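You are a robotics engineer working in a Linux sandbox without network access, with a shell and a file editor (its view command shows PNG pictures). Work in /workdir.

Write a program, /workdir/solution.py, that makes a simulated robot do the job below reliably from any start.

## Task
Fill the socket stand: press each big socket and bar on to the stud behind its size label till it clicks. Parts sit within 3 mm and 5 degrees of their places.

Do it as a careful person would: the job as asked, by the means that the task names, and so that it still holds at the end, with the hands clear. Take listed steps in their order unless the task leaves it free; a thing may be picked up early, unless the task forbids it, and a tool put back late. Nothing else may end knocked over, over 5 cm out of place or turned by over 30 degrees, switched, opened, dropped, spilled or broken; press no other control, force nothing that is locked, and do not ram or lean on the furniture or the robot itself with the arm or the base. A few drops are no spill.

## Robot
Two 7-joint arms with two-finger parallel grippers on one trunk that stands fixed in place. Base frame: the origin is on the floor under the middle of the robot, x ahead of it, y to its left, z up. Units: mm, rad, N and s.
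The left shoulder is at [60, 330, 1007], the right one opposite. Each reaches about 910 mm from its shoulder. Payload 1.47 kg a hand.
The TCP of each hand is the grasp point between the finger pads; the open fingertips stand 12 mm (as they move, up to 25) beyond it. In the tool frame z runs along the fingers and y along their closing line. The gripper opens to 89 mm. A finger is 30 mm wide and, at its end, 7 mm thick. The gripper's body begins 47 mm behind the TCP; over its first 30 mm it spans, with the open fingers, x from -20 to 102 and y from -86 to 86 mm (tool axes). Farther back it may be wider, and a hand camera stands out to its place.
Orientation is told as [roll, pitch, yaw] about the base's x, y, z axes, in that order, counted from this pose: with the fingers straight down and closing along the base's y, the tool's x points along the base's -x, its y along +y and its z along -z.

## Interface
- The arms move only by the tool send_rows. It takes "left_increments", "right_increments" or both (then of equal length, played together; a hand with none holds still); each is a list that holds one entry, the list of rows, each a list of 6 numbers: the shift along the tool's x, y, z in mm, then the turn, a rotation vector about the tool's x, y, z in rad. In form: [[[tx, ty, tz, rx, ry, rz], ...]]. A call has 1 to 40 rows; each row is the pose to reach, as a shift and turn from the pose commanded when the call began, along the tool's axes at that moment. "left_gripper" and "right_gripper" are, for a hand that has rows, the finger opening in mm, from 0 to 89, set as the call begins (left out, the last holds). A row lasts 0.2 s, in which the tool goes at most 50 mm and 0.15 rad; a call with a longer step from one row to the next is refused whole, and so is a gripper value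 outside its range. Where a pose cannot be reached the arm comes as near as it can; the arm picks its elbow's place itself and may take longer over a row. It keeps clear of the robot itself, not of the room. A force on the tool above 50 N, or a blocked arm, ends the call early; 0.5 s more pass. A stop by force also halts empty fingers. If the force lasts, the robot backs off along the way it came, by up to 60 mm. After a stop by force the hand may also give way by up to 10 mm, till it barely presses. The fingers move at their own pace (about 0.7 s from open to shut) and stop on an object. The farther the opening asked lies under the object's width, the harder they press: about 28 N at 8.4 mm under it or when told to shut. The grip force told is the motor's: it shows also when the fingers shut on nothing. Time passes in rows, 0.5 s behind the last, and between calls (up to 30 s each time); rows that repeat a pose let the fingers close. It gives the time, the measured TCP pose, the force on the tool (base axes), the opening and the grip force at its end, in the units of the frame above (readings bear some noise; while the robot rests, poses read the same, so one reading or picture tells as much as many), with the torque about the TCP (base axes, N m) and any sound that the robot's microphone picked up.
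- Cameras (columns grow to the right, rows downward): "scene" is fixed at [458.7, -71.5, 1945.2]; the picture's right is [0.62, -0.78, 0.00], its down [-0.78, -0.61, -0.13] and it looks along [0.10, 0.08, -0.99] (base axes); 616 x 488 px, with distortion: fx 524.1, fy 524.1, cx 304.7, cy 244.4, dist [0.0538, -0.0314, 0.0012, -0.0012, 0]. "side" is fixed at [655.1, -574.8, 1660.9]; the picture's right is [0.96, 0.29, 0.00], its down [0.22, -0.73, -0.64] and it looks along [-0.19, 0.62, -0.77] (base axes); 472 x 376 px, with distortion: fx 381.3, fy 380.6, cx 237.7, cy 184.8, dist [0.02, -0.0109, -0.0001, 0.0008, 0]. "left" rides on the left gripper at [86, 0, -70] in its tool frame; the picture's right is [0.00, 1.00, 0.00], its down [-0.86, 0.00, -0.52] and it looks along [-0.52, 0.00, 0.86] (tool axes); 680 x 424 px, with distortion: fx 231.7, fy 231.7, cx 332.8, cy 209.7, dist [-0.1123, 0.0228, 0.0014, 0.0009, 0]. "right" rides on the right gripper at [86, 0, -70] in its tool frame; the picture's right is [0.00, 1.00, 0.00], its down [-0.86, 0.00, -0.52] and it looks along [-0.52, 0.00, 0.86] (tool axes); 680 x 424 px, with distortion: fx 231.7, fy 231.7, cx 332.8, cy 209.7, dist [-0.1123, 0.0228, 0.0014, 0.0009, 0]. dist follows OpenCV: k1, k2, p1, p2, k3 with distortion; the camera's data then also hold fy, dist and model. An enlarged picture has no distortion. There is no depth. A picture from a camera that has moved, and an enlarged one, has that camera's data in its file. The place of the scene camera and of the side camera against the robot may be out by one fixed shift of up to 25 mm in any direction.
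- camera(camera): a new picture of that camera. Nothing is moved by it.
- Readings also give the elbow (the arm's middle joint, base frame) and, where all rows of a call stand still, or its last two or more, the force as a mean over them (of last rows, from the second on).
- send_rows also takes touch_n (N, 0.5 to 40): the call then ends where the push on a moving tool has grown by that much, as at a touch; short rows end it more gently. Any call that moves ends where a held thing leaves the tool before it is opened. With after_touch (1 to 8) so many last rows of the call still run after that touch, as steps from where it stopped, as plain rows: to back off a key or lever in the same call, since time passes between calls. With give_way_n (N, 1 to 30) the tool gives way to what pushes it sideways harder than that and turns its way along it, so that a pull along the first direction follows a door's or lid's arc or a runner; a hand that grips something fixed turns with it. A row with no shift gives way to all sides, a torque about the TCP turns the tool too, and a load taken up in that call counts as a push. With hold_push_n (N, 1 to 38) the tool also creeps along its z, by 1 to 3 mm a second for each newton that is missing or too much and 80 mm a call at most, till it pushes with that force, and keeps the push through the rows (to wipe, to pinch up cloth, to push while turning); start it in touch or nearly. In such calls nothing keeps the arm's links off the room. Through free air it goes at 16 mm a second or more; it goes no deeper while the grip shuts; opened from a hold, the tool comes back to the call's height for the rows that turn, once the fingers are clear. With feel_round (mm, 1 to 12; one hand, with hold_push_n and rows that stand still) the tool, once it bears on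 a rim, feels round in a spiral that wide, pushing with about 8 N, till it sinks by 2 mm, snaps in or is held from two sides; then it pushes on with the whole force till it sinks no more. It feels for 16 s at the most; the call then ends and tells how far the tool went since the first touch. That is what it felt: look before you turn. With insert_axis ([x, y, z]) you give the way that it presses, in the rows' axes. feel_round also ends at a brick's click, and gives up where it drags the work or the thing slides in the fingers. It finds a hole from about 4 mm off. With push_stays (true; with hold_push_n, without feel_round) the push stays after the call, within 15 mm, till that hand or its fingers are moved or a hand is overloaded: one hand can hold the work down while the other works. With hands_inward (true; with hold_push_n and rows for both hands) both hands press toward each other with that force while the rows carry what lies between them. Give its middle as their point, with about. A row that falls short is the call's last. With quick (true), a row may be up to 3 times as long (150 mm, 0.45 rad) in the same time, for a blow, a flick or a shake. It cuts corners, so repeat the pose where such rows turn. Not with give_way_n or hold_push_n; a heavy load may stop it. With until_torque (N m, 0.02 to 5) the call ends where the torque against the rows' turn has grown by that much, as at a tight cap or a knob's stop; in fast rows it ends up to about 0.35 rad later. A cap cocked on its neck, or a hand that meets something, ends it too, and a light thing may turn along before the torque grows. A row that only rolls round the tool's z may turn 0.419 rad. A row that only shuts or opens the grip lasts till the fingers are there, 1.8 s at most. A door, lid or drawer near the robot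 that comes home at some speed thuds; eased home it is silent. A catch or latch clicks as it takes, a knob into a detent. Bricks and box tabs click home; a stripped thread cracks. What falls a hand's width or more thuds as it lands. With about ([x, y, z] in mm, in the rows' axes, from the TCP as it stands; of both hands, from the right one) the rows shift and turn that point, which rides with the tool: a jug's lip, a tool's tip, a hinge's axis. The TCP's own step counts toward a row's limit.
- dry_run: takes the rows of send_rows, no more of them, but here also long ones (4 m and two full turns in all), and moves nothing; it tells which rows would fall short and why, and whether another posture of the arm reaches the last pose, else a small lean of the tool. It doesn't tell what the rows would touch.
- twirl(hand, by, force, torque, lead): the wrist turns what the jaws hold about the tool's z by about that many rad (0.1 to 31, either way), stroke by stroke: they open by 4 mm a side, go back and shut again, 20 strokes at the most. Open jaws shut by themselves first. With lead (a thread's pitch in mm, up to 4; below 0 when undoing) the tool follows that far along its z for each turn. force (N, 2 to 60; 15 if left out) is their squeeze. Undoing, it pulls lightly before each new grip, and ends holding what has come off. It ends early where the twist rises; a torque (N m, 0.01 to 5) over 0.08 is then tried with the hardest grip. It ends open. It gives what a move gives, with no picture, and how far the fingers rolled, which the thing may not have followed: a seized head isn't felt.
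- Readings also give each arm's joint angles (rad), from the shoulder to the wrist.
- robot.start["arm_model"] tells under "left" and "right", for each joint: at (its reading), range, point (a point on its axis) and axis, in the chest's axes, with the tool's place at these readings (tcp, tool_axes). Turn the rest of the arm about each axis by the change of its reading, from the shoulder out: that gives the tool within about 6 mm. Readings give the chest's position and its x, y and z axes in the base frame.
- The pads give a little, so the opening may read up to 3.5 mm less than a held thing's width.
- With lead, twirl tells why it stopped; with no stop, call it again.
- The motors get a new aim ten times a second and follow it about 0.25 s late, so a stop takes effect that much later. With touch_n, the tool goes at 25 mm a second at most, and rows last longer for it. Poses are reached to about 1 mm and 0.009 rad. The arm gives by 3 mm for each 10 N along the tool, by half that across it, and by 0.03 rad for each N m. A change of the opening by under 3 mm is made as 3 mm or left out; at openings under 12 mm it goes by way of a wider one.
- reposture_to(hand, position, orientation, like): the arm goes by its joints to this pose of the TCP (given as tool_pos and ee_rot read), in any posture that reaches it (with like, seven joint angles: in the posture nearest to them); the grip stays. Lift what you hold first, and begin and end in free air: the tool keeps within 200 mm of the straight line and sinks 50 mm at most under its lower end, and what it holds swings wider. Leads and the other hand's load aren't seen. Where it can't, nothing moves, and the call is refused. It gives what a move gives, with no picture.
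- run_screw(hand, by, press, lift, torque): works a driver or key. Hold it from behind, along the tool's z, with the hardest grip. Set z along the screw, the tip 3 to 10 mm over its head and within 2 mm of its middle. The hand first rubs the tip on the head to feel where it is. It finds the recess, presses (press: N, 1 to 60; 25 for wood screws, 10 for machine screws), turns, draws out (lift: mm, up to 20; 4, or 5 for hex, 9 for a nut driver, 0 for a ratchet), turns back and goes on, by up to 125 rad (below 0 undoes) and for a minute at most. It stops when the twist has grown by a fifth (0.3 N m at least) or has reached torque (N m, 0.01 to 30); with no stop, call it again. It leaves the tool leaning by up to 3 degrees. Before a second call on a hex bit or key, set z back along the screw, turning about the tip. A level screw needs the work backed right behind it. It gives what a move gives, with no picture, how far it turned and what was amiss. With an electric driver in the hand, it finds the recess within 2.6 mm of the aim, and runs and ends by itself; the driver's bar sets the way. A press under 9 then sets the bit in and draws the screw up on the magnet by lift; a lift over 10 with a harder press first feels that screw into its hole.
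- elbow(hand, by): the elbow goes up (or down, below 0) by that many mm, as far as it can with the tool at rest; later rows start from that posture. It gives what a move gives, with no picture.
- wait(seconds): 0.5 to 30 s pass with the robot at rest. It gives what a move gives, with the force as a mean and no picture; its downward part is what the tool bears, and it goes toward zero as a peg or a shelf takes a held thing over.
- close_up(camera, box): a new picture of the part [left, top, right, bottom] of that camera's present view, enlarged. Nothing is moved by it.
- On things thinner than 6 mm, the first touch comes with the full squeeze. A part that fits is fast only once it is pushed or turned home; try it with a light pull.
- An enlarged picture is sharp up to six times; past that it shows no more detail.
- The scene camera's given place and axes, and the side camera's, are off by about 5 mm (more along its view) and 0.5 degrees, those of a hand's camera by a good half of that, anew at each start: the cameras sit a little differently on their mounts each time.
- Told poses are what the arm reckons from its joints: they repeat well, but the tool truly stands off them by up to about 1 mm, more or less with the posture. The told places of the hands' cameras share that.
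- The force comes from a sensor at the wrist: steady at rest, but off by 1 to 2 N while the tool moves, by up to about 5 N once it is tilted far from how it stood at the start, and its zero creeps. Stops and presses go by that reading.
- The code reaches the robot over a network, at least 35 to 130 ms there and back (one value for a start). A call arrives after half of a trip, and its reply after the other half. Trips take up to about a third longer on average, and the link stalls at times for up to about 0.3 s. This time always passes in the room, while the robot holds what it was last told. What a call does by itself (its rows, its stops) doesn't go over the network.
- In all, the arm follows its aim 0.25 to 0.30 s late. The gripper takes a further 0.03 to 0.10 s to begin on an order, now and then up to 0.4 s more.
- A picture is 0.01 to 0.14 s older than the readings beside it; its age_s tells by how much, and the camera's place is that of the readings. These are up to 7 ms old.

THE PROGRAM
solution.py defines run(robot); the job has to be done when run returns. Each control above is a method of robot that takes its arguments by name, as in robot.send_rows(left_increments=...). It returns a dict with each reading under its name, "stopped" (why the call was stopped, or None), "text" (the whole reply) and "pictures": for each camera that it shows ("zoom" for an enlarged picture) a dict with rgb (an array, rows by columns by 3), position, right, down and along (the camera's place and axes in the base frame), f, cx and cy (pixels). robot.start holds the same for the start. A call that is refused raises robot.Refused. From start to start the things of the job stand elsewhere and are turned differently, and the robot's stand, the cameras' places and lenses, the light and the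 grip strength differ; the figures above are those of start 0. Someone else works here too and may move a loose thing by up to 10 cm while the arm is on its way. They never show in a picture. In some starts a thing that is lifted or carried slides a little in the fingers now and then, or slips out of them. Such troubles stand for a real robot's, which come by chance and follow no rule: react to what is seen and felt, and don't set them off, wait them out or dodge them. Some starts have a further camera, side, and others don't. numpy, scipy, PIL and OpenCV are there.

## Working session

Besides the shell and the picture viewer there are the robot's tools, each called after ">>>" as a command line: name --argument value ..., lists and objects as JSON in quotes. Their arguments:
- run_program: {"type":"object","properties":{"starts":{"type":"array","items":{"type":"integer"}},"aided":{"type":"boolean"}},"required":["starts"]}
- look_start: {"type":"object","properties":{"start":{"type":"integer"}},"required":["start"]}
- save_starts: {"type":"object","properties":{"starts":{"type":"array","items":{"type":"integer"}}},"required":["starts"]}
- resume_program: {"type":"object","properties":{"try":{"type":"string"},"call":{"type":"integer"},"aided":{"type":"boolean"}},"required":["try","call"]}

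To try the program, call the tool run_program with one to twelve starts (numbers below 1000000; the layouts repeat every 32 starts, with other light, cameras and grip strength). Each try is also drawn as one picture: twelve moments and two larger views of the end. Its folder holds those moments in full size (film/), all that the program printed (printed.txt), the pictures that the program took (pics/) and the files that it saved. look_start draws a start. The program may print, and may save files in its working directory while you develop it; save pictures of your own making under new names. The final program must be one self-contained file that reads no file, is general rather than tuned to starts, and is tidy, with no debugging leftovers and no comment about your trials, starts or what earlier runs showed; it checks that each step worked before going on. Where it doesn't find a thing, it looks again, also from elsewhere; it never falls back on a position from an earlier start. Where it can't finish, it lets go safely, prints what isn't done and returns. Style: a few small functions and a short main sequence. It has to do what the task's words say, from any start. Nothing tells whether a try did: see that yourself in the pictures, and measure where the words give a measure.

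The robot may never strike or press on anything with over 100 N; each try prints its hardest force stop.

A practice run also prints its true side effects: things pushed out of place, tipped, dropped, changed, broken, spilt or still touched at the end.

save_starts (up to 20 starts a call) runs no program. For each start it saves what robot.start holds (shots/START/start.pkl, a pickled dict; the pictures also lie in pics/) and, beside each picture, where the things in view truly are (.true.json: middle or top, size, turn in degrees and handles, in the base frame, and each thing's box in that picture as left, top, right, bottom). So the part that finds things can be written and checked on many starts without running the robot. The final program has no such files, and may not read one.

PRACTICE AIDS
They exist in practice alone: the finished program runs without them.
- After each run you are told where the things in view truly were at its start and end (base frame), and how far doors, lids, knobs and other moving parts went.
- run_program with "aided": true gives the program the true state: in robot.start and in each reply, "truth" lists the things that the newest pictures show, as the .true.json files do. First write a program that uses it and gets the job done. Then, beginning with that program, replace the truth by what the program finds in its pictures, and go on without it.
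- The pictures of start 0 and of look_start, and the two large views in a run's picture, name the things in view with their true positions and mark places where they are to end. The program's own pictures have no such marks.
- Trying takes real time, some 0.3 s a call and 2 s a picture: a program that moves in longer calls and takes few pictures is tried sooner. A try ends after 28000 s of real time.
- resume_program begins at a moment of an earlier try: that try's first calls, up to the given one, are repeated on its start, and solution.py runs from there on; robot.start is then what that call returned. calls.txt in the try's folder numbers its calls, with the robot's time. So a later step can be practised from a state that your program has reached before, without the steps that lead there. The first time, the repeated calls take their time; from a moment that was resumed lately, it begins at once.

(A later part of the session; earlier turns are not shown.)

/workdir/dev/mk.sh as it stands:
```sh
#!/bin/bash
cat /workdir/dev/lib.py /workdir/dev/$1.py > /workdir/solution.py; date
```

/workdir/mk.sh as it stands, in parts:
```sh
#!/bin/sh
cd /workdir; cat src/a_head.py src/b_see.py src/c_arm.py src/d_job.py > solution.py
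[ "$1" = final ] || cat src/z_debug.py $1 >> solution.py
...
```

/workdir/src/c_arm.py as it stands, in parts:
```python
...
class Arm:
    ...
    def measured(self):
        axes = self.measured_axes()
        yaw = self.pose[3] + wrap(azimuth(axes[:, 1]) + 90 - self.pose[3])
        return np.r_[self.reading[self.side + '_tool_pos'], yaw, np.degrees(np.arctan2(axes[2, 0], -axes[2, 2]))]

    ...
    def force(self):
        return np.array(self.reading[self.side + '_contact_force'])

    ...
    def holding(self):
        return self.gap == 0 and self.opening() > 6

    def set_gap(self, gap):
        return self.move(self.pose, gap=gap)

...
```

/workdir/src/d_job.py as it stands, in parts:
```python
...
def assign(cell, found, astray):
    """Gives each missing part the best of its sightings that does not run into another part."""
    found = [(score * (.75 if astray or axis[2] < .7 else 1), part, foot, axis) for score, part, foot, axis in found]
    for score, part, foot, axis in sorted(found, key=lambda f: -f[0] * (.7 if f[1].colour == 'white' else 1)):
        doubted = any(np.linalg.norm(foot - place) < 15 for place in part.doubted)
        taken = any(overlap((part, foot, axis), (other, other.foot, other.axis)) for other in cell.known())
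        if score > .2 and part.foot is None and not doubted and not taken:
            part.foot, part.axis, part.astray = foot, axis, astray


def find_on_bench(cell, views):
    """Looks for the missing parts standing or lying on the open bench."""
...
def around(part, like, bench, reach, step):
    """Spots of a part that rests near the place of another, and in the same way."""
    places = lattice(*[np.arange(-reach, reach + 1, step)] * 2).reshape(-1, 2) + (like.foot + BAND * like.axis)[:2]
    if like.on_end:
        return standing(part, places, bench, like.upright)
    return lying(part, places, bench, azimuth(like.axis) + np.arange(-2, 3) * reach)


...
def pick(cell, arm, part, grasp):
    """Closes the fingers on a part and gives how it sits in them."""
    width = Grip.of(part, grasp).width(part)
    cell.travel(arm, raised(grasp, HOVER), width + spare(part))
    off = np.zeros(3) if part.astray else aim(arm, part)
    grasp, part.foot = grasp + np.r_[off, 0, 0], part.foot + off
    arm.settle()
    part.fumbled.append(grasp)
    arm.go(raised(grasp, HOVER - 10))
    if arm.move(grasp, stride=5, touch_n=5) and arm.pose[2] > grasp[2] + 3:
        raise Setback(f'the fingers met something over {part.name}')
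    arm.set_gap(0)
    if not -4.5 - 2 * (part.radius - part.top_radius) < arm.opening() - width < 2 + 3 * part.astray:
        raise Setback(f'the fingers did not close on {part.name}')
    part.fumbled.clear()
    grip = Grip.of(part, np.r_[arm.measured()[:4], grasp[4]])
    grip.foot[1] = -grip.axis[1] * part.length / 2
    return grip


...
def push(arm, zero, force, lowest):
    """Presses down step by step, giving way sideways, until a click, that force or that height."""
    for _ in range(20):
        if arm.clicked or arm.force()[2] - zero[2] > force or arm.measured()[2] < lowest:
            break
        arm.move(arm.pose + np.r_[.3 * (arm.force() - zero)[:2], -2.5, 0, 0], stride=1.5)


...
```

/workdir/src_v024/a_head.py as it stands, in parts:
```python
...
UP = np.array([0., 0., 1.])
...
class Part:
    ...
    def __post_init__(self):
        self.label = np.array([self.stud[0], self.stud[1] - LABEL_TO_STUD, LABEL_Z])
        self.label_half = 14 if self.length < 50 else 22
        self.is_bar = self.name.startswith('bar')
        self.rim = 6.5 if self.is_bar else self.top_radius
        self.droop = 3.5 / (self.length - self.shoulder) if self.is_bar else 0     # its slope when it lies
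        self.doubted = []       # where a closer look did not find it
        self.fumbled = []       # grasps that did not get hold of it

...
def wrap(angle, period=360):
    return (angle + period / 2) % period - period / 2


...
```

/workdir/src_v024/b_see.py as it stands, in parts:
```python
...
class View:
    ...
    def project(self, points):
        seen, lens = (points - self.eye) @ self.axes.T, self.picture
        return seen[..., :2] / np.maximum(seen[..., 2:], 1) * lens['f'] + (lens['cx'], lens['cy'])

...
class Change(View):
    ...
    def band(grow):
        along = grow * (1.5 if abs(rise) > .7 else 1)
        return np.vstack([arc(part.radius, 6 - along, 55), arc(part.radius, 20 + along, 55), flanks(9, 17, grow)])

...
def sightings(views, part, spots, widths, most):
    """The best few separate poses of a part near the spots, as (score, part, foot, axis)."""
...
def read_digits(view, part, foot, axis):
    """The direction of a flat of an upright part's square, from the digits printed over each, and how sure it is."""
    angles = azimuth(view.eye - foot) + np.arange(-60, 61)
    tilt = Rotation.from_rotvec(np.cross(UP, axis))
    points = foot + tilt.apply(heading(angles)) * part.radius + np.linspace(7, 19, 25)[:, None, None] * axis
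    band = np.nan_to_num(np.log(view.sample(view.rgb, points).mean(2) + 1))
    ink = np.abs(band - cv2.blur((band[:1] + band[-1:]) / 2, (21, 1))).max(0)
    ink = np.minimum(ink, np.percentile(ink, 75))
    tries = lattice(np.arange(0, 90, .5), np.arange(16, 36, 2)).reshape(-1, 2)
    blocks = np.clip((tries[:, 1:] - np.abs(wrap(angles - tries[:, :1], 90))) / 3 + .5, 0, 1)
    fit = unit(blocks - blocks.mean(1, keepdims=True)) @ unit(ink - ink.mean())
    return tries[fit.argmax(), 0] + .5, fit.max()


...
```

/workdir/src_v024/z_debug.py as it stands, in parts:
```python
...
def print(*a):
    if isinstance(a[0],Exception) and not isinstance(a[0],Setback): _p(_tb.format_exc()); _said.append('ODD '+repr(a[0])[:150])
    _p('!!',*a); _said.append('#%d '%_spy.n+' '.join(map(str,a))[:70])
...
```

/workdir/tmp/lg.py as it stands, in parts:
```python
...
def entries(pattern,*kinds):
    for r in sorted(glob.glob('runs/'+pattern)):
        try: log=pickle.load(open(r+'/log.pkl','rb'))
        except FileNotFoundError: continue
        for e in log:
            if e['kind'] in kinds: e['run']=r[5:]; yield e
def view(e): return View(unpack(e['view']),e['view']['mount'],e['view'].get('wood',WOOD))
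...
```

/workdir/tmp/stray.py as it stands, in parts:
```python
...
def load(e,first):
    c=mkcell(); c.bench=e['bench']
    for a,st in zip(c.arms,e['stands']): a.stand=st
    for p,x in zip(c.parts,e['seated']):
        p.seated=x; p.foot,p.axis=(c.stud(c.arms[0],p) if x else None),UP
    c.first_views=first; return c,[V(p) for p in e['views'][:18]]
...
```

```bash
cd /workdir; python3 - <<'E'
p='src/b_see.py'; s=open(p).read()
old='''    ink = np.abs(band - cv2.blur((band[:1] + band[-1:]) / 2, (21, 1))).max(0)
'''
new='''    band -= cv2.blur((band[:1] + band[-1:]) / 2, (21, 1))
    ink = (band if part.colour == 'black' else np.abs(band)).max(0)
'''
assert old in s; open(p,'w').write(s.replace(old,new))
p='src/d_job.py'; s=open(p).read()
def rep(old,new):
    global s
    assert s.count(old)==1,old; s=s.replace(old,new)
rep('''    found = [(score * (.75 if astray or axis[2] < .7 else 1), part, foot, axis) for score, part, foot, axis in found]
''','''    def trust(part, foot, axis):
        doubts = sum(np.linalg.norm(foot - place) < 15 for place in part.doubted)
        return (.75 if astray or axis[2] < .7 else 1) * .6 ** doubts

    found = [(score * trust(*sighting), *sighting) for score, *sighting in found]
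''')
rep('''        doubted = any(np.linalg.norm(foot - place) < 15 for place in part.doubted)
''','')
rep("part.foot is None and not doubted and not taken","part.foot is None and not taken")
rep('''    arm.set_gap(0)
''','''    arm.set_gap(0)
    if not arm.holding():
        part.doubted.append(part.foot)
''')
rep('''    """Presses down step by step, giving way sideways, until a click, that force or that height."""''',
    '''    """Presses down step by step, giving way sideways, up to that force or height, or on to the seat after a click."""''')
rep('''        if arm.clicked or arm.force()[2] - zero[2] > force or arm.measured()[2] < lowest:''',
    '''        if arm.force()[2] - zero[2] > (5 if arm.clicked else force) or arm.measured()[2] < lowest:''')
open(p,'w').write(s)
p='src/a_head.py'; s=open(p).read()
rep("# where a closer look did not find it","# where a closer look or the fingers did not find it")
open(p,'w').write(s)
E
./mk.sh; awk 'length>120' src/[a-d]_*.py
cat > tmp/blacktest.py <<'E'
import sys; sys.path.insert(0,'tmp'); from stray import *
res={'bar 75':[], '24 deep':[]}
for e in entries('02[0-9]_*','inspect'):
    v=None
    for name in res:
        t=e['truth'].get(name); p=PARTS[name]
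        if not t or t['tilt']>3: continue
        v=v or view(e); cen=np.array(t['centre'],float)
        if abs(cen[2]-900-p.length/2)>2 or np.linalg.norm(v.project(cen)-(340,212))>60: continue
        f=sightings([v],p,around(p,replace(p,foot=cen-p.length/2*UP,axis=UP),e['bench'],12,3),(2,1.5,1,.8,.7,.7),1)
        if f and f[0][0]>.25: y,su=read_digits(v,p,*f[0][2:]); res[name].append((wrap(y-t['yaw'],90),su))
for n,r in res.items(): r=np.array(r); print(n,len(r),'max err',np.abs(r[:,0]).max(),'low sure',np.sort(r[:,1])[:5].round(2).tolist())
E
python3 tmp/blacktest.py &
python3 - <<'E'
import sys; sys.path.insert(0,'tmp'); from stray import *
T=[];F=[]
for run in ('025_start74','025_start78','025_start80','027_start236','027_start201','024_start65'):
    e=next(entries(run,'survey')); c,views=load(e,None); rec=[]; orig=off.assign
    off.assign=lambda cell,found,astray:(rec.extend(found),orig(cell,found,astray)); off.find_on_bench(c,views); off.assign=orig
    for p in c.parts:
        mine=[(s*(.75 if a[2]<.7 else 1),np.linalg.norm(f+a*p.length/2-e['truth'][p.name]['centre'])<6) for s,q,f,a in rec if q is p]
        T.append(max([s for s,ok in mine if ok],default=0))
print(np.sort(T).round(2).tolist())
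E
wait
```

```text
1535 solution.py
bar 75 45 max err 2.0 low sure [0.89, 0.91, 0.91, 0.91, 0.92]
24 deep 47 max err 1.0 low sure [0.95, 0.96, 0.96, 0.97, 0.97]
[0.31, 0.33, 0.33, 0.34, 0.35, 0.35, 0.35, 0.35, 0.36, 0.36, 0.37, 0.37, 0.37, 0.37, 0.37, 0.38, 0.39, 0.39, 0.39, 0.41, 0.41, 0.41, 0.42, 0.42, 0.43, 0.43, 0.43, 0.43, 0.44, 0.44, 0.44, 0.44, 0.45, 0.45, 0.45, 0.45, 0.45, 0.45, 0.46, 0.46, 0.46, 0.46, 0.47, 0.47, 0.47, 0.48, 0.48, 0.48, 0.48, 0.49, 0.49, 0.49, 0.49, 0.49, 0.5, 0.5, 0.5, 0.5, 0.5, 0.5, 0.5, 0.51, 0.51, 0.51, 0.51, 0.51, 0.52, 0.52, 0.53, 0.53, 0.53, 0.54, 0.54, 0.54, 0.54, 0.56, 0.56, 0.56, 0.56, 0.57, 0.57, 0.57, 0.57, 0.57, 0.57, 0.59, 0.64, 0.64, 0.67, 0.69]
```

```bash
cd /workdir; sed -i 's|\* \.6 \*\* doubts|* .65 ** doubts|' src/d_job.py; ./mk.sh; cp -r src src_v031
```

```text
1535 solution.py
```

>>> run_program --starts '[512,513,514,516,517,519,520,523,531,532]' --aided true

```text
start 512: the program ran to its end; ended at 1392 s after 838 calls; force stops 0; side effects: none; picture: runs/031_start512/film.png
truly, at the start (base frame, mm): socket stand middle [626.0, 72.0, 916.0], turned -84.0 degrees; short ten millimetre socket middle [589.0, 294.0, 919.0], turned -76.0 degrees; short twelve millimetre socket middle [553.0, 392.0, 919.0], turned -72.0 degrees; short thirteen millimetre socket middle [621.0, -245.0, 919.0], turned -71.0 degrees; short fourteen millimetre socket middle [574.0, -182.0, 911.0], turned 74.0 degrees; short fifteen millimetre socket middle [493.0, -142.0, 919.0], turned -128.0 degrees; short seventeen millimetre socket middle [675.0, -254.0, 919.0], turned -133.0 degrees; short nineteen millimetre socket middle [518.0, 304.0, 919.0], turned -95.0 degrees; short twenty-two millimetre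 socket middle [611.0, 349.0, 919.0], turned -86.0 degrees; deep thirteen millimetre socket middle [652.0, -185.0, 938.0], turned -87.0 degrees; deep seventeen millimetre socket middle [688.0, 326.0, 938.0], turned -91.0 degrees; deep nineteen millimetre socket middle [561.0, 450.0, 913.0], turned -49.0 degrees; deep twenty-one millimetre socket middle [644.0, 300.0, 938.0], turned -84.0 degrees; deep twenty-four millimetre socket middle [681.0, 430.0, 938.0], turned -94.0 degrees; short half-inch bar middle [762.0, -290.0, 937.0], turned -75.0 degrees; long half-inch bar middle [572.0, -272.0, 962.0], turned -64.0 degrees
truly, at the end (base frame, mm): socket stand middle [626.0, 72.0, 916.0], turned -84.0 degrees; short ten millimetre socket middle [585.0, 222.0, 939.0], turned -83.0 degrees; short twelve millimetre socket middle [589.0, 179.0, 939.0], turned -84.0 degrees; short thirteen millimetre socket middle [594.0, 135.0, 939.0], turned 98.0 degrees; short fourteen millimetre socket middle [598.0, 91.0, 939.0], turned -173.0 degrees; short fifteen millimetre socket middle [603.0, 47.0, 939.0], turned -85.0 degrees; short seventeen millimetre socket middle [607.0, 4.0, 939.0], turned -83.0 degrees; short nineteen millimetre socket middle [612.0, -40.0, 939.0], turned -83.0 degrees; short twenty-two millimetre socket middle [617.0, -84.0, 939.0], turned -175.0 degrees; deep thirteen millimetre socket middle [653.0, 225.0, 959.0], turned -84.0 degrees; deep seventeen millimetre socket middle [658.0, 176.0, 959.0], turned -174.0 degrees; deep nineteen millimetre socket middle [663.0, 126.0, 959.0], turned -173.0 degrees; deep twenty-one millimetre socket middle [668.0, 76.0, 959.0], turned -85.0 degrees; deep twenty-four millimetre socket middle [673.0, 27.0, 958.0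], turned -175.0 degrees; short half-inch bar middle [679.0, -23.0, 958.0], turned 6.0 degrees; long half-inch bar middle [684.0, -73.0, 983.0], turned -85.0 degrees
#184 the right arm was stopped: stopped in row 20 (right hand): the held th | #268 the left arm was stopped: stopped in row 8 (left hand): the held thing | #403 the fingers met something over 17 | #656 bar 75 has slid in the fingers | #837 Not on their studs: none | VERDICT ALL SEATED | calls 838 pics 188 clock 1392 cpu 159 elbow 1129 MB 551

start 513: the program ran to its end; ended at 1128 s after 676 calls; force stops 1, the hardest at 50 N; side effects: none; picture: runs/031_start513/film.png
truly, at the start (base frame, mm): socket stand middle [537.0, 173.0, 916.0], turned -89.0 degrees; short ten millimetre socket middle [648.0, 427.0, 919.0], turned -76.0 degrees; short twelve millimetre socket middle [504.0, 457.0, 919.0], turned -84.0 degrees; short thirteen millimetre socket middle [490.0, -120.0, 919.0], turned -71.0 degrees; short fourteen millimetre socket middle [587.0, -50.0, 919.0], turned -114.0 degrees; short fifteen millimetre socket middle [526.0, -54.0, 911.0], turned 118.0 degrees; short seventeen millimetre socket middle [523.0, -174.0, 912.0], turned -31.0 degrees; short nineteen millimetre socket middle [491.0, 408.0, 919.0], turned -111.0 degrees; short twenty-two millimetre socket middle [659.0, 337.0, 919.0], turned -132.0 degrees; deep thirteen millimetre socket middle [634.0, -74.0, 938.0], turned -102.0 degrees; deep seventeen millimetre socket middle [645.0, 482.0, 938.0], turned -91.0 degrees; deep nineteen millimetre socket middle [562.0, 514.0, 938.0], turned -74.0 degrees; deep twenty-one millimetre socket middle [684.0, 281.0, 938.0], turned -65.0 degrees; deep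 twenty-four millimetre socket middle [691.0, 525.0, 938.0], turned -89.0 degrees; short half-inch bar middle [700.0, -90.0, 937.0], turned -119.0 degrees; long half-inch bar middle [698.0, 20.0, 962.0], turned -73.0 degrees
truly, at the end (base frame, mm): socket stand middle [537.0, 173.0, 916.0], turned -89.0 degrees; short ten millimetre socket middle [508.0, 327.0, 939.0], turned -89.0 degrees; short twelve millimetre socket middle [509.0, 283.0, 939.0], turned -88.0 degrees; short thirteen millimetre socket middle [510.0, 239.0, 939.0], turned -91.0 degrees; short fourteen millimetre socket middle [511.0, 195.0, 939.0], turned -90.0 degrees; short fifteen millimetre socket middle [512.0, 151.0, 939.0], turned 91.0 degrees; short seventeen millimetre socket middle [512.0, 107.0, 939.0], turned 1.0 degrees; short nineteen millimetre socket middle [513.0, 63.0, 939.0], turned -179.0 degrees; short twenty-two millimetre socket middle [514.0, 19.0, 939.0], turned -179.0 degrees; deep thirteen millimetre socket middle [576.0, 324.0, 959.0], turned -87.0 degrees; deep seventeen millimetre socket middle [577.0, 274.0, 958.0], turned -177.0 degrees; deep nineteen millimetre socket middle [578.0, 224.0, 959.0], turned -179.0 degrees; deep twenty-one millimetre socket middle [579.0, 174.0, 958.0], turned -91.0 degrees; deep twenty-four millimetre socket middle [580.0, 124.0, 958.0], turned -178.0 degrees; short half-inch bar middle [581.0, 74.0, 958.0], turned -89.0 degrees; long half-inch bar middle [582.0, 24.0, 983.0], turned -89.0 degrees
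#128 13 is gone | #187 the left arm was stopped: stopped in row 6 (left hand): the held thing | B 15 | press 17 deep True | press 21 deep True | #675 Not on their studs: none | VERDICT ALL SEATED | calls 676 pics 140 clock 1128 cpu 123 elbow 1141 MB 569

start 514: the program ran to its end; ended at 1008 s after 563 calls; force stops 0; side effects: none; picture: runs/031_start514/film.png
truly, at the start (base frame, mm): socket stand middle [569.0, 73.0, 916.0], turned -99.0 degrees; short ten millimetre socket middle [600.0, 301.0, 911.0], turned 153.0 degrees; short twelve millimetre socket middle [561.0, 427.0, 911.0], turned 1.0 degrees; short thirteen millimetre socket middle [495.0, -257.0, 911.0], turned 59.0 degrees; short fourteen millimetre socket middle [632.0, -175.0, 919.0], turned -127.0 degrees; short fifteen millimetre socket middle [512.0, -153.0, 919.0], turned -108.0 degrees; short seventeen millimetre socket middle [598.0, -221.0, 919.0], turned -83.0 degrees; short nineteen millimetre socket middle [506.0, 319.0, 919.0], turned -106.0 degrees; short twenty-two millimetre socket middle [579.0, 365.0, 919.0], turned -112.0 degrees; deep thirteen millimetre socket middle [722.0, -62.0, 938.0], turned -69.0 degrees; deep seventeen millimetre socket middle [673.0, 375.0, 938.0], turned -71.0 degrees; deep nineteen millimetre socket middle [623.0, 427.0, 938.0], turned -118.0 degrees; deep twenty-one millimetre socket middle [655.0, 309.0, 938.0], turned -86.0 degrees; deep twenty-four millimetre socket middle [694.0, 432.0, 938.0], turned -90.0 degrees; short half-inch bar middle [681.0, -251.0, 910.0], turned 115.0 degrees; long half-inch bar middle [741.0, -137.0, 962.0], turned -61.0 degrees
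truly, at the end (base frame, mm): socket stand middle [569.0, 73.0, 916.0], turned -99.0 degrees; short ten millimetre socket middle [568.0, 229.0, 939.0], turned -99.0 degrees; short twelve millimetre socket middle [561.0, 186.0, 939.0], turned 81.0 degrees; short thirteen millimetre socket middle [554.0, 142.0, 939.0], turned -99.0 degrees; short fourteen millimetre socket middle [547.0, 99.0, 939.0], turned -100.0 degrees; short fifteen millimetre socket middle [540.0, 56.0, 939.0], turned -99.0 degrees; short seventeen millimetre socket middle [533.0, 12.0, 939.0], turned -9.0 degrees; short nineteen millimetre socket middle [526.0, -31.0, 939.0], turned 171.0 degrees; short twenty-two millimetre socket middle [519.0, -75.0, 939.0], turned 170.0 degrees; deep thirteen millimetre socket middle [634.0, 215.0, 959.0], turned -10.0 degrees; deep seventeen millimetre socket middle [626.0, 165.0, 959.0], turned -100.0 degrees; deep nineteen millimetre socket middle [619.0, 116.0, 959.0], turned 169.0 degrees; deep twenty-one millimetre socket middle [611.0, 66.0, 959.0], turned 169.0 degrees; deep twenty-four millimetre socket middle [602.0, 17.0, 959.0], turned 170.0 degrees; short half-inch bar middle [595.0, -32.0, 958.0], turned 81.0 degrees; long half-inch bar middle [587.0, -82.0, 983.0], turned -9.0 degrees
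#562 Not on their studs: none | VERDICT ALL SEATED | calls 563 pics 98 clock 1008 cpu 89 elbow 1184 MB 456

start 516: the program ran to its end; ended at 961 s after 566 calls; force stops 0; side effects: none; picture: runs/031_start516/film.png
truly, at the start (base frame, mm): socket stand middle [555.0, 130.0, 916.0], turned -90.0 degrees; short ten millimetre socket middle [663.0, 286.0, 919.0], turned -99.0 degrees; short twelve millimetre socket middle [483.0, 424.0, 919.0], turned -99.0 degrees; short thirteen millimetre socket middle [513.0, -177.0, 919.0], turned -76.0 degrees; short fourteen millimetre socket middle [599.0, -97.0, 919.0], turned -86.0 degrees; short fifteen millimetre socket middle [493.0, -113.0, 919.0], turned -78.0 degrees; short seventeen millimetre socket middle [569.0, -195.0, 919.0], turned -88.0 degrees; short nineteen millimetre socket middle [513.0, 359.0, 919.0], turned -78.0 degrees; short twenty-two millimetre socket middle [568.0, 397.0, 915.0], turned -115.0 degrees; deep thirteen millimetre socket middle [776.0, -10.0, 938.0], turned -124.0 degrees; deep seventeen millimetre socket middle [647.0, 417.0, 912.0], turned -179.0 degrees; deep nineteen millimetre socket middle [541.0, 471.0, 938.0], turned -71.0 degrees; deep twenty-one millimetre socket middle [690.0, 369.0, 938.0], turned -75.0 degrees; deep twenty-four millimetre socket middle [680.0, 483.0, 938.0], turned -56.0 degrees; short half-inch bar middle [643.0, -190.0, 910.0], turned 120.0 degrees; long half-inch bar middle [697.0, -70.0, 962.0], turned -95.0 degrees
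truly, at the end (base frame, mm): socket stand middle [555.0, 130.0, 916.0], turned -90.0 degrees; short ten millimetre socket middle [529.0, 284.0, 939.0], turned -180.0 degrees; short twelve millimetre socket middle [529.0, 240.0, 939.0], turned 178.0 degrees; short thirteen millimetre socket middle [529.0, 196.0, 939.0], turned -89.0 degrees; short fourteen millimetre socket middle [529.0, 152.0, 939.0], turned -88.0 degrees; short fifteen millimetre socket middle [529.0, 108.0, 939.0], turned -91.0 degrees; short seventeen millimetre socket middle [529.0, 64.0, 939.0], turned 1.0 degrees; short nineteen millimetre socket middle [529.0, 20.0, 939.0], turned 179.0 degrees; short twenty-two millimetre socket middle [529.0, -24.0, 939.0], turned 92.0 degrees; deep thirteen millimetre socket middle [597.0, 280.0, 959.0], turned -92.0 degrees; deep seventeen millimetre socket middle [597.0, 229.0, 959.0], turned 89.0 degrees; deep nineteen millimetre socket middle [597.0, 180.0, 958.0], turned -88.0 degrees; deep twenty-one millimetre socket middle [597.0, 130.0, 959.0], turned -91.0 degrees; deep twenty-four millimetre socket middle [597.0, 80.0, 959.0], turned -91.0 degrees; short half-inch bar middle [597.0, 30.0, 958.0], turned -1.0 degrees; long half-inch bar middle [597.0, -20.0, 983.0], turned -89.0 degrees
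press bar 75 True | #565 Not on their studs: none | VERDICT ALL SEATED | calls 566 pics 99 clock 961 cpu 89 elbow 1158 MB 453

start 517: the program ran to its end; ended at 1064 s after 617 calls; force stops 0; side effects: none; picture: runs/031_start517/film.png
truly, at the start (base frame, mm): socket stand middle [562.0, 18.0, 916.0], turned -89.0 degrees; short ten millimetre socket middle [568.0, 264.0, 919.0], turned -89.0 degrees; short twelve millimetre socket middle [533.0, 312.0, 919.0], turned -83.0 degrees; short thirteen millimetre socket middle [574.0, -292.0, 919.0], turned -81.0 degrees; short fourteen millimetre socket middle [558.0, -231.0, 911.0], turned -80.0 degrees; short fifteen millimetre socket middle [490.0, -221.0, 919.0], turned -87.0 degrees; short seventeen millimetre socket middle [625.0, -262.0, 919.0], turned -79.0 degrees; short nineteen millimetre socket middle [489.0, 246.0, 913.0], turned -9.0 degrees; short twenty-two millimetre socket middle [619.0, 319.0, 919.0], turned -120.0 degrees; deep thirteen millimetre socket middle [697.0, -200.0, 938.0], turned -66.0 degrees; deep seventeen millimetre socket middle [647.0, 256.0, 938.0], turned -93.0 degrees; deep nineteen millimetre socket middle [581.0, 400.0, 913.0], turned -74.0 degrees; deep twenty-one millimetre socket middle [669.0, 135.0, 938.0], turned -112.0 degrees; deep twenty-four millimetre socket middle [681.0, 410.0, 938.0], turned -66.0 degrees; short half-inch bar middle [698.0, -327.0, 910.0], turned -31.0 degrees; long half-inch bar middle [714.0, -255.0, 962.0], turned -74.0 degrees
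truly, at the end (base frame, mm): socket stand middle [562.0, 18.0, 916.0], turned -89.0 degrees; short ten millimetre socket middle [532.0, 171.0, 939.0], turned -87.0 degrees; short twelve millimetre socket middle [533.0, 127.0, 939.0], turned 180.0 degrees; short thirteen millimetre socket middle [534.0, 83.0, 939.0], turned -87.0 degrees; short fourteen millimetre socket middle [535.0, 39.0, 939.0], turned 93.0 degrees; short fifteen millimetre socket middle [536.0, -5.0, 939.0], turned -89.0 degrees; short seventeen millimetre socket middle [537.0, -49.0, 939.0], turned 2.0 degrees; short nineteen millimetre socket middle [539.0, -93.0, 939.0], turned 1.0 degrees; short twenty-two millimetre socket middle [540.0, -137.0, 939.0], turned 179.0 degrees; deep thirteen millimetre socket middle [600.0, 169.0, 959.0], turned 1.0 degrees; deep seventeen millimetre socket middle [601.0, 119.0, 959.0], turned -87.0 degrees; deep nineteen millimetre socket middle [603.0, 68.0, 959.0], turned 1.0 degrees; deep twenty-one millimetre socket middle [604.0, 19.0, 959.0], turned -87.0 degrees; deep twenty-four millimetre socket middle [605.0, -31.0, 959.0], turned -89.0 degrees; short half-inch bar middle [606.0, -81.0, 958.0], turned 2.0 degrees; long half-inch bar middle [608.0, -131.0, 983.0], turned -88.0 degrees
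#170 17 is gone | B 17 | B 17 | #616 Not on their studs: none | VERDICT ALL SEATED | calls 617 pics 122 clock 1064 cpu 108 elbow 1177 MB 526

start 519: the program ran to its end; ended at 1158 s after 646 calls; force stops 0; side effects: none; picture: runs/031_start519/film.png
truly, at the start (base frame, mm): socket stand middle [531.0, 126.0, 916.0], turned -93.0 degrees; short ten millimetre socket middle [544.0, 360.0, 919.0], turned -80.0 degrees; short twelve millimetre socket middle [467.0, 406.0, 919.0], turned -101.0 degrees; short thirteen millimetre socket middle [472.0, -198.0, 919.0], turned -91.0 degrees; short fourteen millimetre socket middle [545.0, -100.0, 911.0], turned 104.0 degrees; short fifteen millimetre socket middle [439.0, -113.0, 919.0], turned -91.0 degrees; short seventeen millimetre socket middle [519.0, -155.0, 919.0], turned -121.0 degrees; short nineteen millimetre socket middle [448.0, 355.0, 919.0], turned -120.0 degrees; short twenty-two millimetre socket middle [511.0, 404.0, 919.0], turned -89.0 degrees; deep thirteen millimetre socket middle [717.0, -64.0, 938.0], turned -107.0 degrees; deep seventeen millimetre socket middle [617.0, 410.0, 912.0], turned -179.0 degrees; deep nineteen millimetre socket middle [535.0, 472.0, 938.0], turned -111.0 degrees; deep twenty-one millimetre socket middle [618.0, 355.0, 938.0], turned -102.0 degrees; deep twenty-four millimetre socket middle [651.0, 492.0, 938.0], turned -58.0 degrees; short half-inch bar middle [640.0, -181.0, 910.0], turned -27.0 degrees; long half-inch bar middle [659.0, -78.0, 962.0], turned -97.0 degrees
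truly, at the end (base frame, mm): socket stand middle [531.0, 126.0, 916.0], turned -93.0 degrees; short ten millimetre socket middle [514.0, 281.0, 939.0], turned -3.0 degrees; short twelve millimetre socket middle [511.0, 237.0, 939.0], turned 177.0 degrees; short thirteen millimetre socket middle [509.0, 193.0, 939.0], turned -94.0 degrees; short fourteen millimetre socket middle [506.0, 149.0, 939.0], turned -4.0 degrees; short fifteen millimetre socket middle [503.0, 105.0, 939.0], turned -93.0 degrees; short seventeen millimetre socket middle [501.0, 61.0, 939.0], turned -93.0 degrees; short nineteen millimetre socket middle [498.0, 17.0, 939.0], turned 177.0 degrees; short twenty-two millimetre socket middle [496.0, -26.0, 939.0], turned 176.0 degrees; deep thirteen millimetre socket middle [581.0, 273.0, 959.0], turned -4.0 degrees; deep seventeen millimetre socket middle [579.0, 223.0, 959.0], turned -93.0 degrees; deep nineteen millimetre socket middle [575.0, 173.0, 959.0], turned 178.0 degrees; deep twenty-one millimetre socket middle [572.0, 124.0, 959.0], turned 175.0 degrees; deep twenty-four millimetre socket middle [570.0, 73.0, 959.0], turned -94.0 degrees; short half-inch bar middle [567.0, 23.0, 958.0], turned -93.0 degrees; long half-inch bar middle [564.0, -26.0, 983.0], turned -92.0 degrees
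B 13 deep | #418 the left arm was stopped: stopped in row 5 (left hand): the held thing | #645 Not on their studs: none | VERDICT ALL SEATED | calls 646 pics 123 clock 1158 cpu 109 elbow 1165 MB 505

start 520: the program ran to its end; ended at 1018 s after 576 calls; force stops 0; side effects: none; picture: runs/031_start520/film.png
truly, at the start (base frame, mm): socket stand middle [497.0, 23.0, 916.0], turned -82.0 degrees; short ten millimetre socket middle [531.0, 263.0, 919.0], turned -92.0 degrees; short twelve millimetre socket middle [456.0, 317.0, 911.0], turned 94.0 degrees; short thirteen millimetre socket middle [439.0, -268.0, 919.0], turned -117.0 degrees; short fourteen millimetre socket middle [500.0, -207.0, 919.0], turned -113.0 degrees; short fifteen millimetre socket middle [416.0, -207.0, 919.0], turned -97.0 degrees; short seventeen millimetre socket middle [530.0, -270.0, 919.0], turned -101.0 degrees; short nineteen millimetre socket middle [384.0, 287.0, 919.0], turned -102.0 degrees; short twenty-two millimetre socket middle [504.0, 314.0, 915.0], turned -105.0 degrees; deep thirteen millimetre socket middle [578.0, -212.0, 938.0], turned -92.0 degrees; deep seventeen millimetre socket middle [567.0, 305.0, 938.0], turned -78.0 degrees; deep nineteen millimetre socket middle [427.0, 422.0, 913.0], turned 34.0 degrees; deep twenty-one millimetre socket middle [588.0, 254.0, 938.0], turned -71.0 degrees; deep twenty-four millimetre socket middle [568.0, 365.0, 938.0], turned -70.0 degrees; short half-inch bar middle [546.0, -328.0, 910.0], turned 167.0 degrees; long half-inch bar middle [646.0, -139.0, 962.0], turned -98.0 degrees
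truly, at the end (base frame, mm): socket stand middle [497.0, 23.0, 916.0], turned -82.0 degrees; short ten millimetre socket middle [450.0, 172.0, 939.0], turned -82.0 degrees; short twelve millimetre socket middle [456.0, 128.0, 939.0], turned 97.0 degrees; short thirteen millimetre socket middle [463.0, 85.0, 939.0], turned -83.0 degrees; short fourteen millimetre socket middle [469.0, 41.0, 939.0], turned -81.0 degrees; short fifteen millimetre socket middle [475.0, -2.0, 939.0], turned -80.0 degrees; short seventeen millimetre socket middle [481.0, -46.0, 939.0], turned -81.0 degrees; short nineteen millimetre socket middle [487.0, -90.0, 939.0], turned -172.0 degrees; short twenty-two millimetre socket middle [493.0, -133.0, 939.0], turned 8.0 degrees; deep thirteen millimetre socket middle [518.0, 177.0, 959.0], turned -84.0 degrees; deep seventeen millimetre socket middle [525.0, 128.0, 959.0], turned -83.0 degrees; deep nineteen millimetre socket middle [532.0, 78.0, 958.0], turned 6.0 degrees; deep twenty-one millimetre socket middle [539.0, 29.0, 959.0], turned -82.0 degrees; deep twenty-four millimetre socket middle [546.0, -21.0, 959.0], turned -83.0 degrees; short half-inch bar middle [553.0, -70.0, 958.0], turned 8.0 degrees; long half-inch bar middle [560.0, -120.0, 983.0], turned -81.0 degrees
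press 13 deep True | press 19 deep True | #575 Not on their studs: none | VERDICT ALL SEATED | calls 576 pics 100 clock 1018 cpu 93 elbow 1128 MB 455

start 523: the program ran to its end; ended at 865 s after 495 calls; force stops 0; side effects: none; picture: runs/031_start523/film.png
truly, at the start (base frame, mm): socket stand middle [605.0, 13.0, 916.0], turned -94.0 degrees; short ten millimetre socket middle [694.0, 253.0, 919.0], turned -95.0 degrees; short twelve millimetre socket middle [502.0, 343.0, 919.0], turned -129.0 degrees; short thirteen millimetre socket middle [493.0, -204.0, 919.0], turned -72.0 degrees; short fourteen millimetre socket middle [526.0, -250.0, 919.0], turned -96.0 degrees; short fifteen millimetre socket middle [580.0, -256.0, 919.0], turned -133.0 degrees; short seventeen millimetre socket middle [665.0, -215.0, 919.0], turned -116.0 degrees; short nineteen millimetre socket middle [522.0, 256.0, 913.0], turned -159.0 degrees; short twenty-two millimetre socket middle [588.0, 312.0, 919.0], turned -105.0 degrees; deep thirteen millimetre socket middle [739.0, -126.0, 938.0], turned -87.0 degrees; deep seventeen millimetre socket middle [683.0, 343.0, 938.0], turned -52.0 degrees; deep nineteen millimetre socket middle [498.0, 406.0, 938.0], turned -119.0 degrees; deep twenty-one millimetre socket middle [637.0, 238.0, 938.0], turned -85.0 degrees; deep twenty-four millimetre socket middle [627.0, 387.0, 938.0], turned -66.0 degrees; short half-inch bar middle [692.0, -349.0, 937.0], turned -111.0 degrees; long half-inch bar middle [748.0, -185.0, 962.0], turned -56.0 degrees
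truly, at the end (base frame, mm): socket stand middle [605.0, 13.0, 916.0], turned -94.0 degrees; short ten millimetre socket middle [591.0, 168.0, 939.0], turned 175.0 degrees; short twelve millimetre socket middle [587.0, 125.0, 939.0], turned 86.0 degrees; short thirteen millimetre socket middle [584.0, 81.0, 939.0], turned -3.0 degrees; short fourteen millimetre socket middle [581.0, 37.0, 939.0], turned -6.0 degrees; short fifteen millimetre socket middle [578.0, -7.0, 939.0], turned -96.0 degrees; short seventeen millimetre socket middle [575.0, -51.0, 939.0], turned -5.0 degrees; short nineteen millimetre socket middle [571.0, -95.0, 939.0], turned 87.0 degrees; short twenty-two millimetre socket middle [568.0, -139.0, 939.0], turned 175.0 degrees; deep thirteen millimetre socket middle [658.0, 159.0, 959.0], turned -5.0 degrees; deep seventeen millimetre socket middle [655.0, 109.0, 958.0], turned -94.0 degrees; deep nineteen millimetre socket middle [651.0, 60.0, 959.0], turned 174.0 degrees; deep twenty-one millimetre socket middle [647.0, 10.0, 958.0], turned -94.0 degrees; deep twenty-four millimetre socket middle [644.0, -40.0, 959.0], turned 178.0 degrees; short half-inch bar middle [640.0, -90.0, 958.0], turned -5.0 degrees; long half-inch bar middle [636.0, -140.0, 983.0], turned -94.0 degrees
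press bar 75 True | #494 Not on their studs: none | VERDICT ALL SEATED | calls 495 pics 92 clock 865 cpu 78 elbow 1163 MB 454

start 531: the program did not end by itself; ended at 546 s after 310 calls; force stops 0; side effects: ss short10 is still touched; picture: runs/031_start531/film.png
truly, at the start (base frame, mm): socket stand middle [500.0, 65.0, 916.0], turned -89.0 degrees; short ten millimetre socket middle [584.0, 284.0, 911.0], turned 22.0 degrees; short twelve millimetre socket middle [487.0, 345.0, 919.0], turned -118.0 degrees; short thirteen millimetre socket middle [432.0, -209.0, 919.0], turned -104.0 degrees; short fourteen millimetre socket middle [546.0, -198.0, 919.0], turned -129.0 degrees; short fifteen millimetre socket middle [482.0, -161.0, 919.0], turned -134.0 degrees; short seventeen millimetre socket middle [639.0, -89.0, 919.0], turned -141.0 degrees; short nineteen millimetre socket middle [433.0, 305.0, 919.0], turned -93.0 degrees; short twenty-two millimetre socket middle [550.0, 367.0, 919.0], turned -90.0 degrees; deep thirteen millimetre socket middle [635.0, -160.0, 938.0], turned -117.0 degrees; deep seventeen millimetre socket middle [598.0, 397.0, 938.0], turned -68.0 degrees; deep nineteen millimetre socket middle [483.0, 457.0, 913.0], turned -127.0 degrees; deep twenty-one millimetre socket middle [646.0, 311.0, 938.0], turned -62.0 degrees; deep twenty-four millimetre socket middle [604.0, 474.0, 916.0], turned 136.0 degrees; short half-inch bar middle [543.0, -306.0, 937.0], turned -106.0 degrees; long half-inch bar middle [726.0, -129.0, 962.0], turned -87.0 degrees
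truly, at the end (base frame, mm): socket stand middle [500.0, 65.0, 916.0], turned -89.0 degrees; short ten millimetre socket middle [522.0, 343.0, 911.0], turned 50.0 degrees; short twelve millimetre socket middle [472.0, 174.0, 939.0], turned -177.0 degrees; short thirteen millimetre socket middle [473.0, 130.0, 939.0], turned -89.0 degrees; short fourteen millimetre socket middle [474.0, 86.0, 939.0], turned -88.0 degrees; short fifteen millimetre socket middle [539.0, -201.0, 919.0], turned -106.0 degrees; short seventeen millimetre socket middle [475.0, -2.0, 939.0], turned -180.0 degrees; short nineteen millimetre socket middle [475.0, -45.0, 939.0], turned -180.0 degrees; short twenty-two millimetre socket middle [476.0, -90.0, 939.0], turned -178.0 degrees; deep thirteen millimetre socket middle [635.0, -160.0, 938.0], turned -117.0 degrees; deep seventeen millimetre socket middle [598.0, 397.0, 938.0], turned -68.0 degrees; deep nineteen millimetre socket middle [483.0, 457.0, 913.0], turned -127.0 degrees; deep twenty-one millimetre socket middle [646.0, 311.0, 938.0], turned -62.0 degrees; deep twenty-four millimetre socket middle [604.0, 474.0, 916.0], turned 136.0 degrees; short half-inch bar middle [543.0, -306.0, 937.0], turned -106.0 degrees; long half-inch bar middle [726.0, -129.0, 962.0], turned -87.0 degrees

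start 532: the program ran to its end; ended at 1013 s after 567 calls; force stops 0; side effects: none; picture: runs/031_start532/film.png
truly, at the start (base frame, mm): socket stand middle [597.0, 19.0, 916.0], turned -91.0 degrees; short ten millimetre socket middle [496.0, 183.0, 919.0], turned -87.0 degrees; short twelve millimetre socket middle [479.0, 303.0, 919.0], turned -96.0 degrees; short thirteen millimetre socket middle [481.0, -203.0, 919.0], turned -91.0 degrees; short fourteen millimetre socket middle [592.0, -209.0, 919.0], turned -104.0 degrees; short fifteen millimetre socket middle [582.0, -262.0, 911.0], turned 161.0 degrees; short seventeen millimetre socket middle [639.0, -236.0, 919.0], turned -84.0 degrees; short nineteen millimetre socket middle [541.0, 255.0, 919.0], turned -88.0 degrees; short twenty-two millimetre socket middle [580.0, 332.0, 915.0], turned -160.0 degrees; deep thirteen millimetre socket middle [767.0, -127.0, 938.0], turned -96.0 degrees; deep seventeen millimetre socket middle [704.0, 339.0, 938.0], turned -107.0 degrees; deep nineteen millimetre socket middle [563.0, 430.0, 913.0], turned 13.0 degrees; deep twenty-one millimetre socket middle [667.0, 262.0, 938.0], turned -75.0 degrees; deep twenty-four millimetre socket middle [694.0, 390.0, 938.0], turned -89.0 degrees; short half-inch bar middle [529.0, -316.0, 937.0], turned -55.0 degrees; long half-inch bar middle [640.0, -284.0, 962.0], turned -83.0 degrees
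truly, at the end (base frame, mm): socket stand middle [597.0, 19.0, 916.0], turned -91.0 degrees; short ten millimetre socket middle [574.0, 174.0, 939.0], turned -1.0 degrees; short twelve millimetre socket middle [573.0, 130.0, 939.0], turned 178.0 degrees; short thirteen millimetre socket middle [572.0, 86.0, 939.0], turned -92.0 degrees; short fourteen millimetre socket middle [571.0, 42.0, 939.0], turned -91.0 degrees; short fifteen millimetre socket middle [570.0, -2.0, 939.0], turned 0.0 degrees; short seventeen millimetre socket middle [569.0, -46.0, 939.0], turned -91.0 degrees; short nineteen millimetre socket middle [568.0, -90.0, 939.0], turned -90.0 degrees; short twenty-two millimetre socket middle [567.0, -134.0, 939.0], turned 179.0 degrees; deep thirteen millimetre socket middle [642.0, 168.0, 959.0], turned -92.0 degrees; deep seventeen millimetre socket middle [641.0, 118.0, 959.0], turned -94.0 degrees; deep nineteen millimetre socket middle [639.0, 69.0, 959.0], turned -2.0 degrees; deep twenty-one millimetre socket middle [639.0, 18.0, 958.0], turned -94.0 degrees; deep twenty-four millimetre socket middle [637.0, -32.0, 959.0], turned 177.0 degrees; short half-inch bar middle [636.0, -82.0, 958.0], turned -3.0 degrees; long half-inch bar middle [635.0, -132.0, 983.0], turned -92.0 degrees
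#74 10 is gone | #566 Not on their studs: none | VERDICT ALL SEATED | calls 567 pics 115 clock 1012 cpu 101 elbow 1123 MB 526
```

```bash
cd /workdir && ls runs | tail -15 && ls runs/031_start531 && tail -25 runs/031_start531/calls.txt && wc -l src/*.py && cat mk.sh
```

```text
027_start201
027_start236
028_start236
029_start236
030_start201
031_start512
031_start513
031_start514
031_start516
031_start517
031_start519
031_start520
031_start523
031_start531
031_start532
calls.txt
film
film.png
map202.png
map73.png
pics
printed.txt
solution.py
286 501.7 s send_rows
287 503.0 s send_rows
288 504.9 s send_rows
289 506.3 s send_rows
290 507.7 s send_rows
291 510.9 s send_rows
292 511.1 s close_up
293 513.1 s dry_run
294 515.6 s send_rows
295 515.7 s close_up
296 517.0 s send_rows
297 519.7 s send_rows
298 521.4 s send_rows
299 526.4 s send_rows
300 530.0 s send_rows
301 531.2 s send_rows
302 532.7 s send_rows
303 535.2 s send_rows
304 535.4 s close_up
305 537.1 s dry_run
306 540.2 s send_rows
307 540.3 s close_up
308 541.6 s send_rows
309 544.3 s send_rows
310 546.0 s send_rows
  130 src/a_head.py
  298 src/b_see.py
  328 src/c_arm.py
  666 src/d_job.py
  113 src/z_debug.py
 1535 total
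#!/bin/sh
cd /workdir; cat src/a_head.py src/b_see.py src/c_arm.py src/d_job.py > solution.py
[ "$1" = final ] || cat src/z_debug.py $1 >> solution.py
python3 -m py_compile solution.py && wc -l solution.py
```

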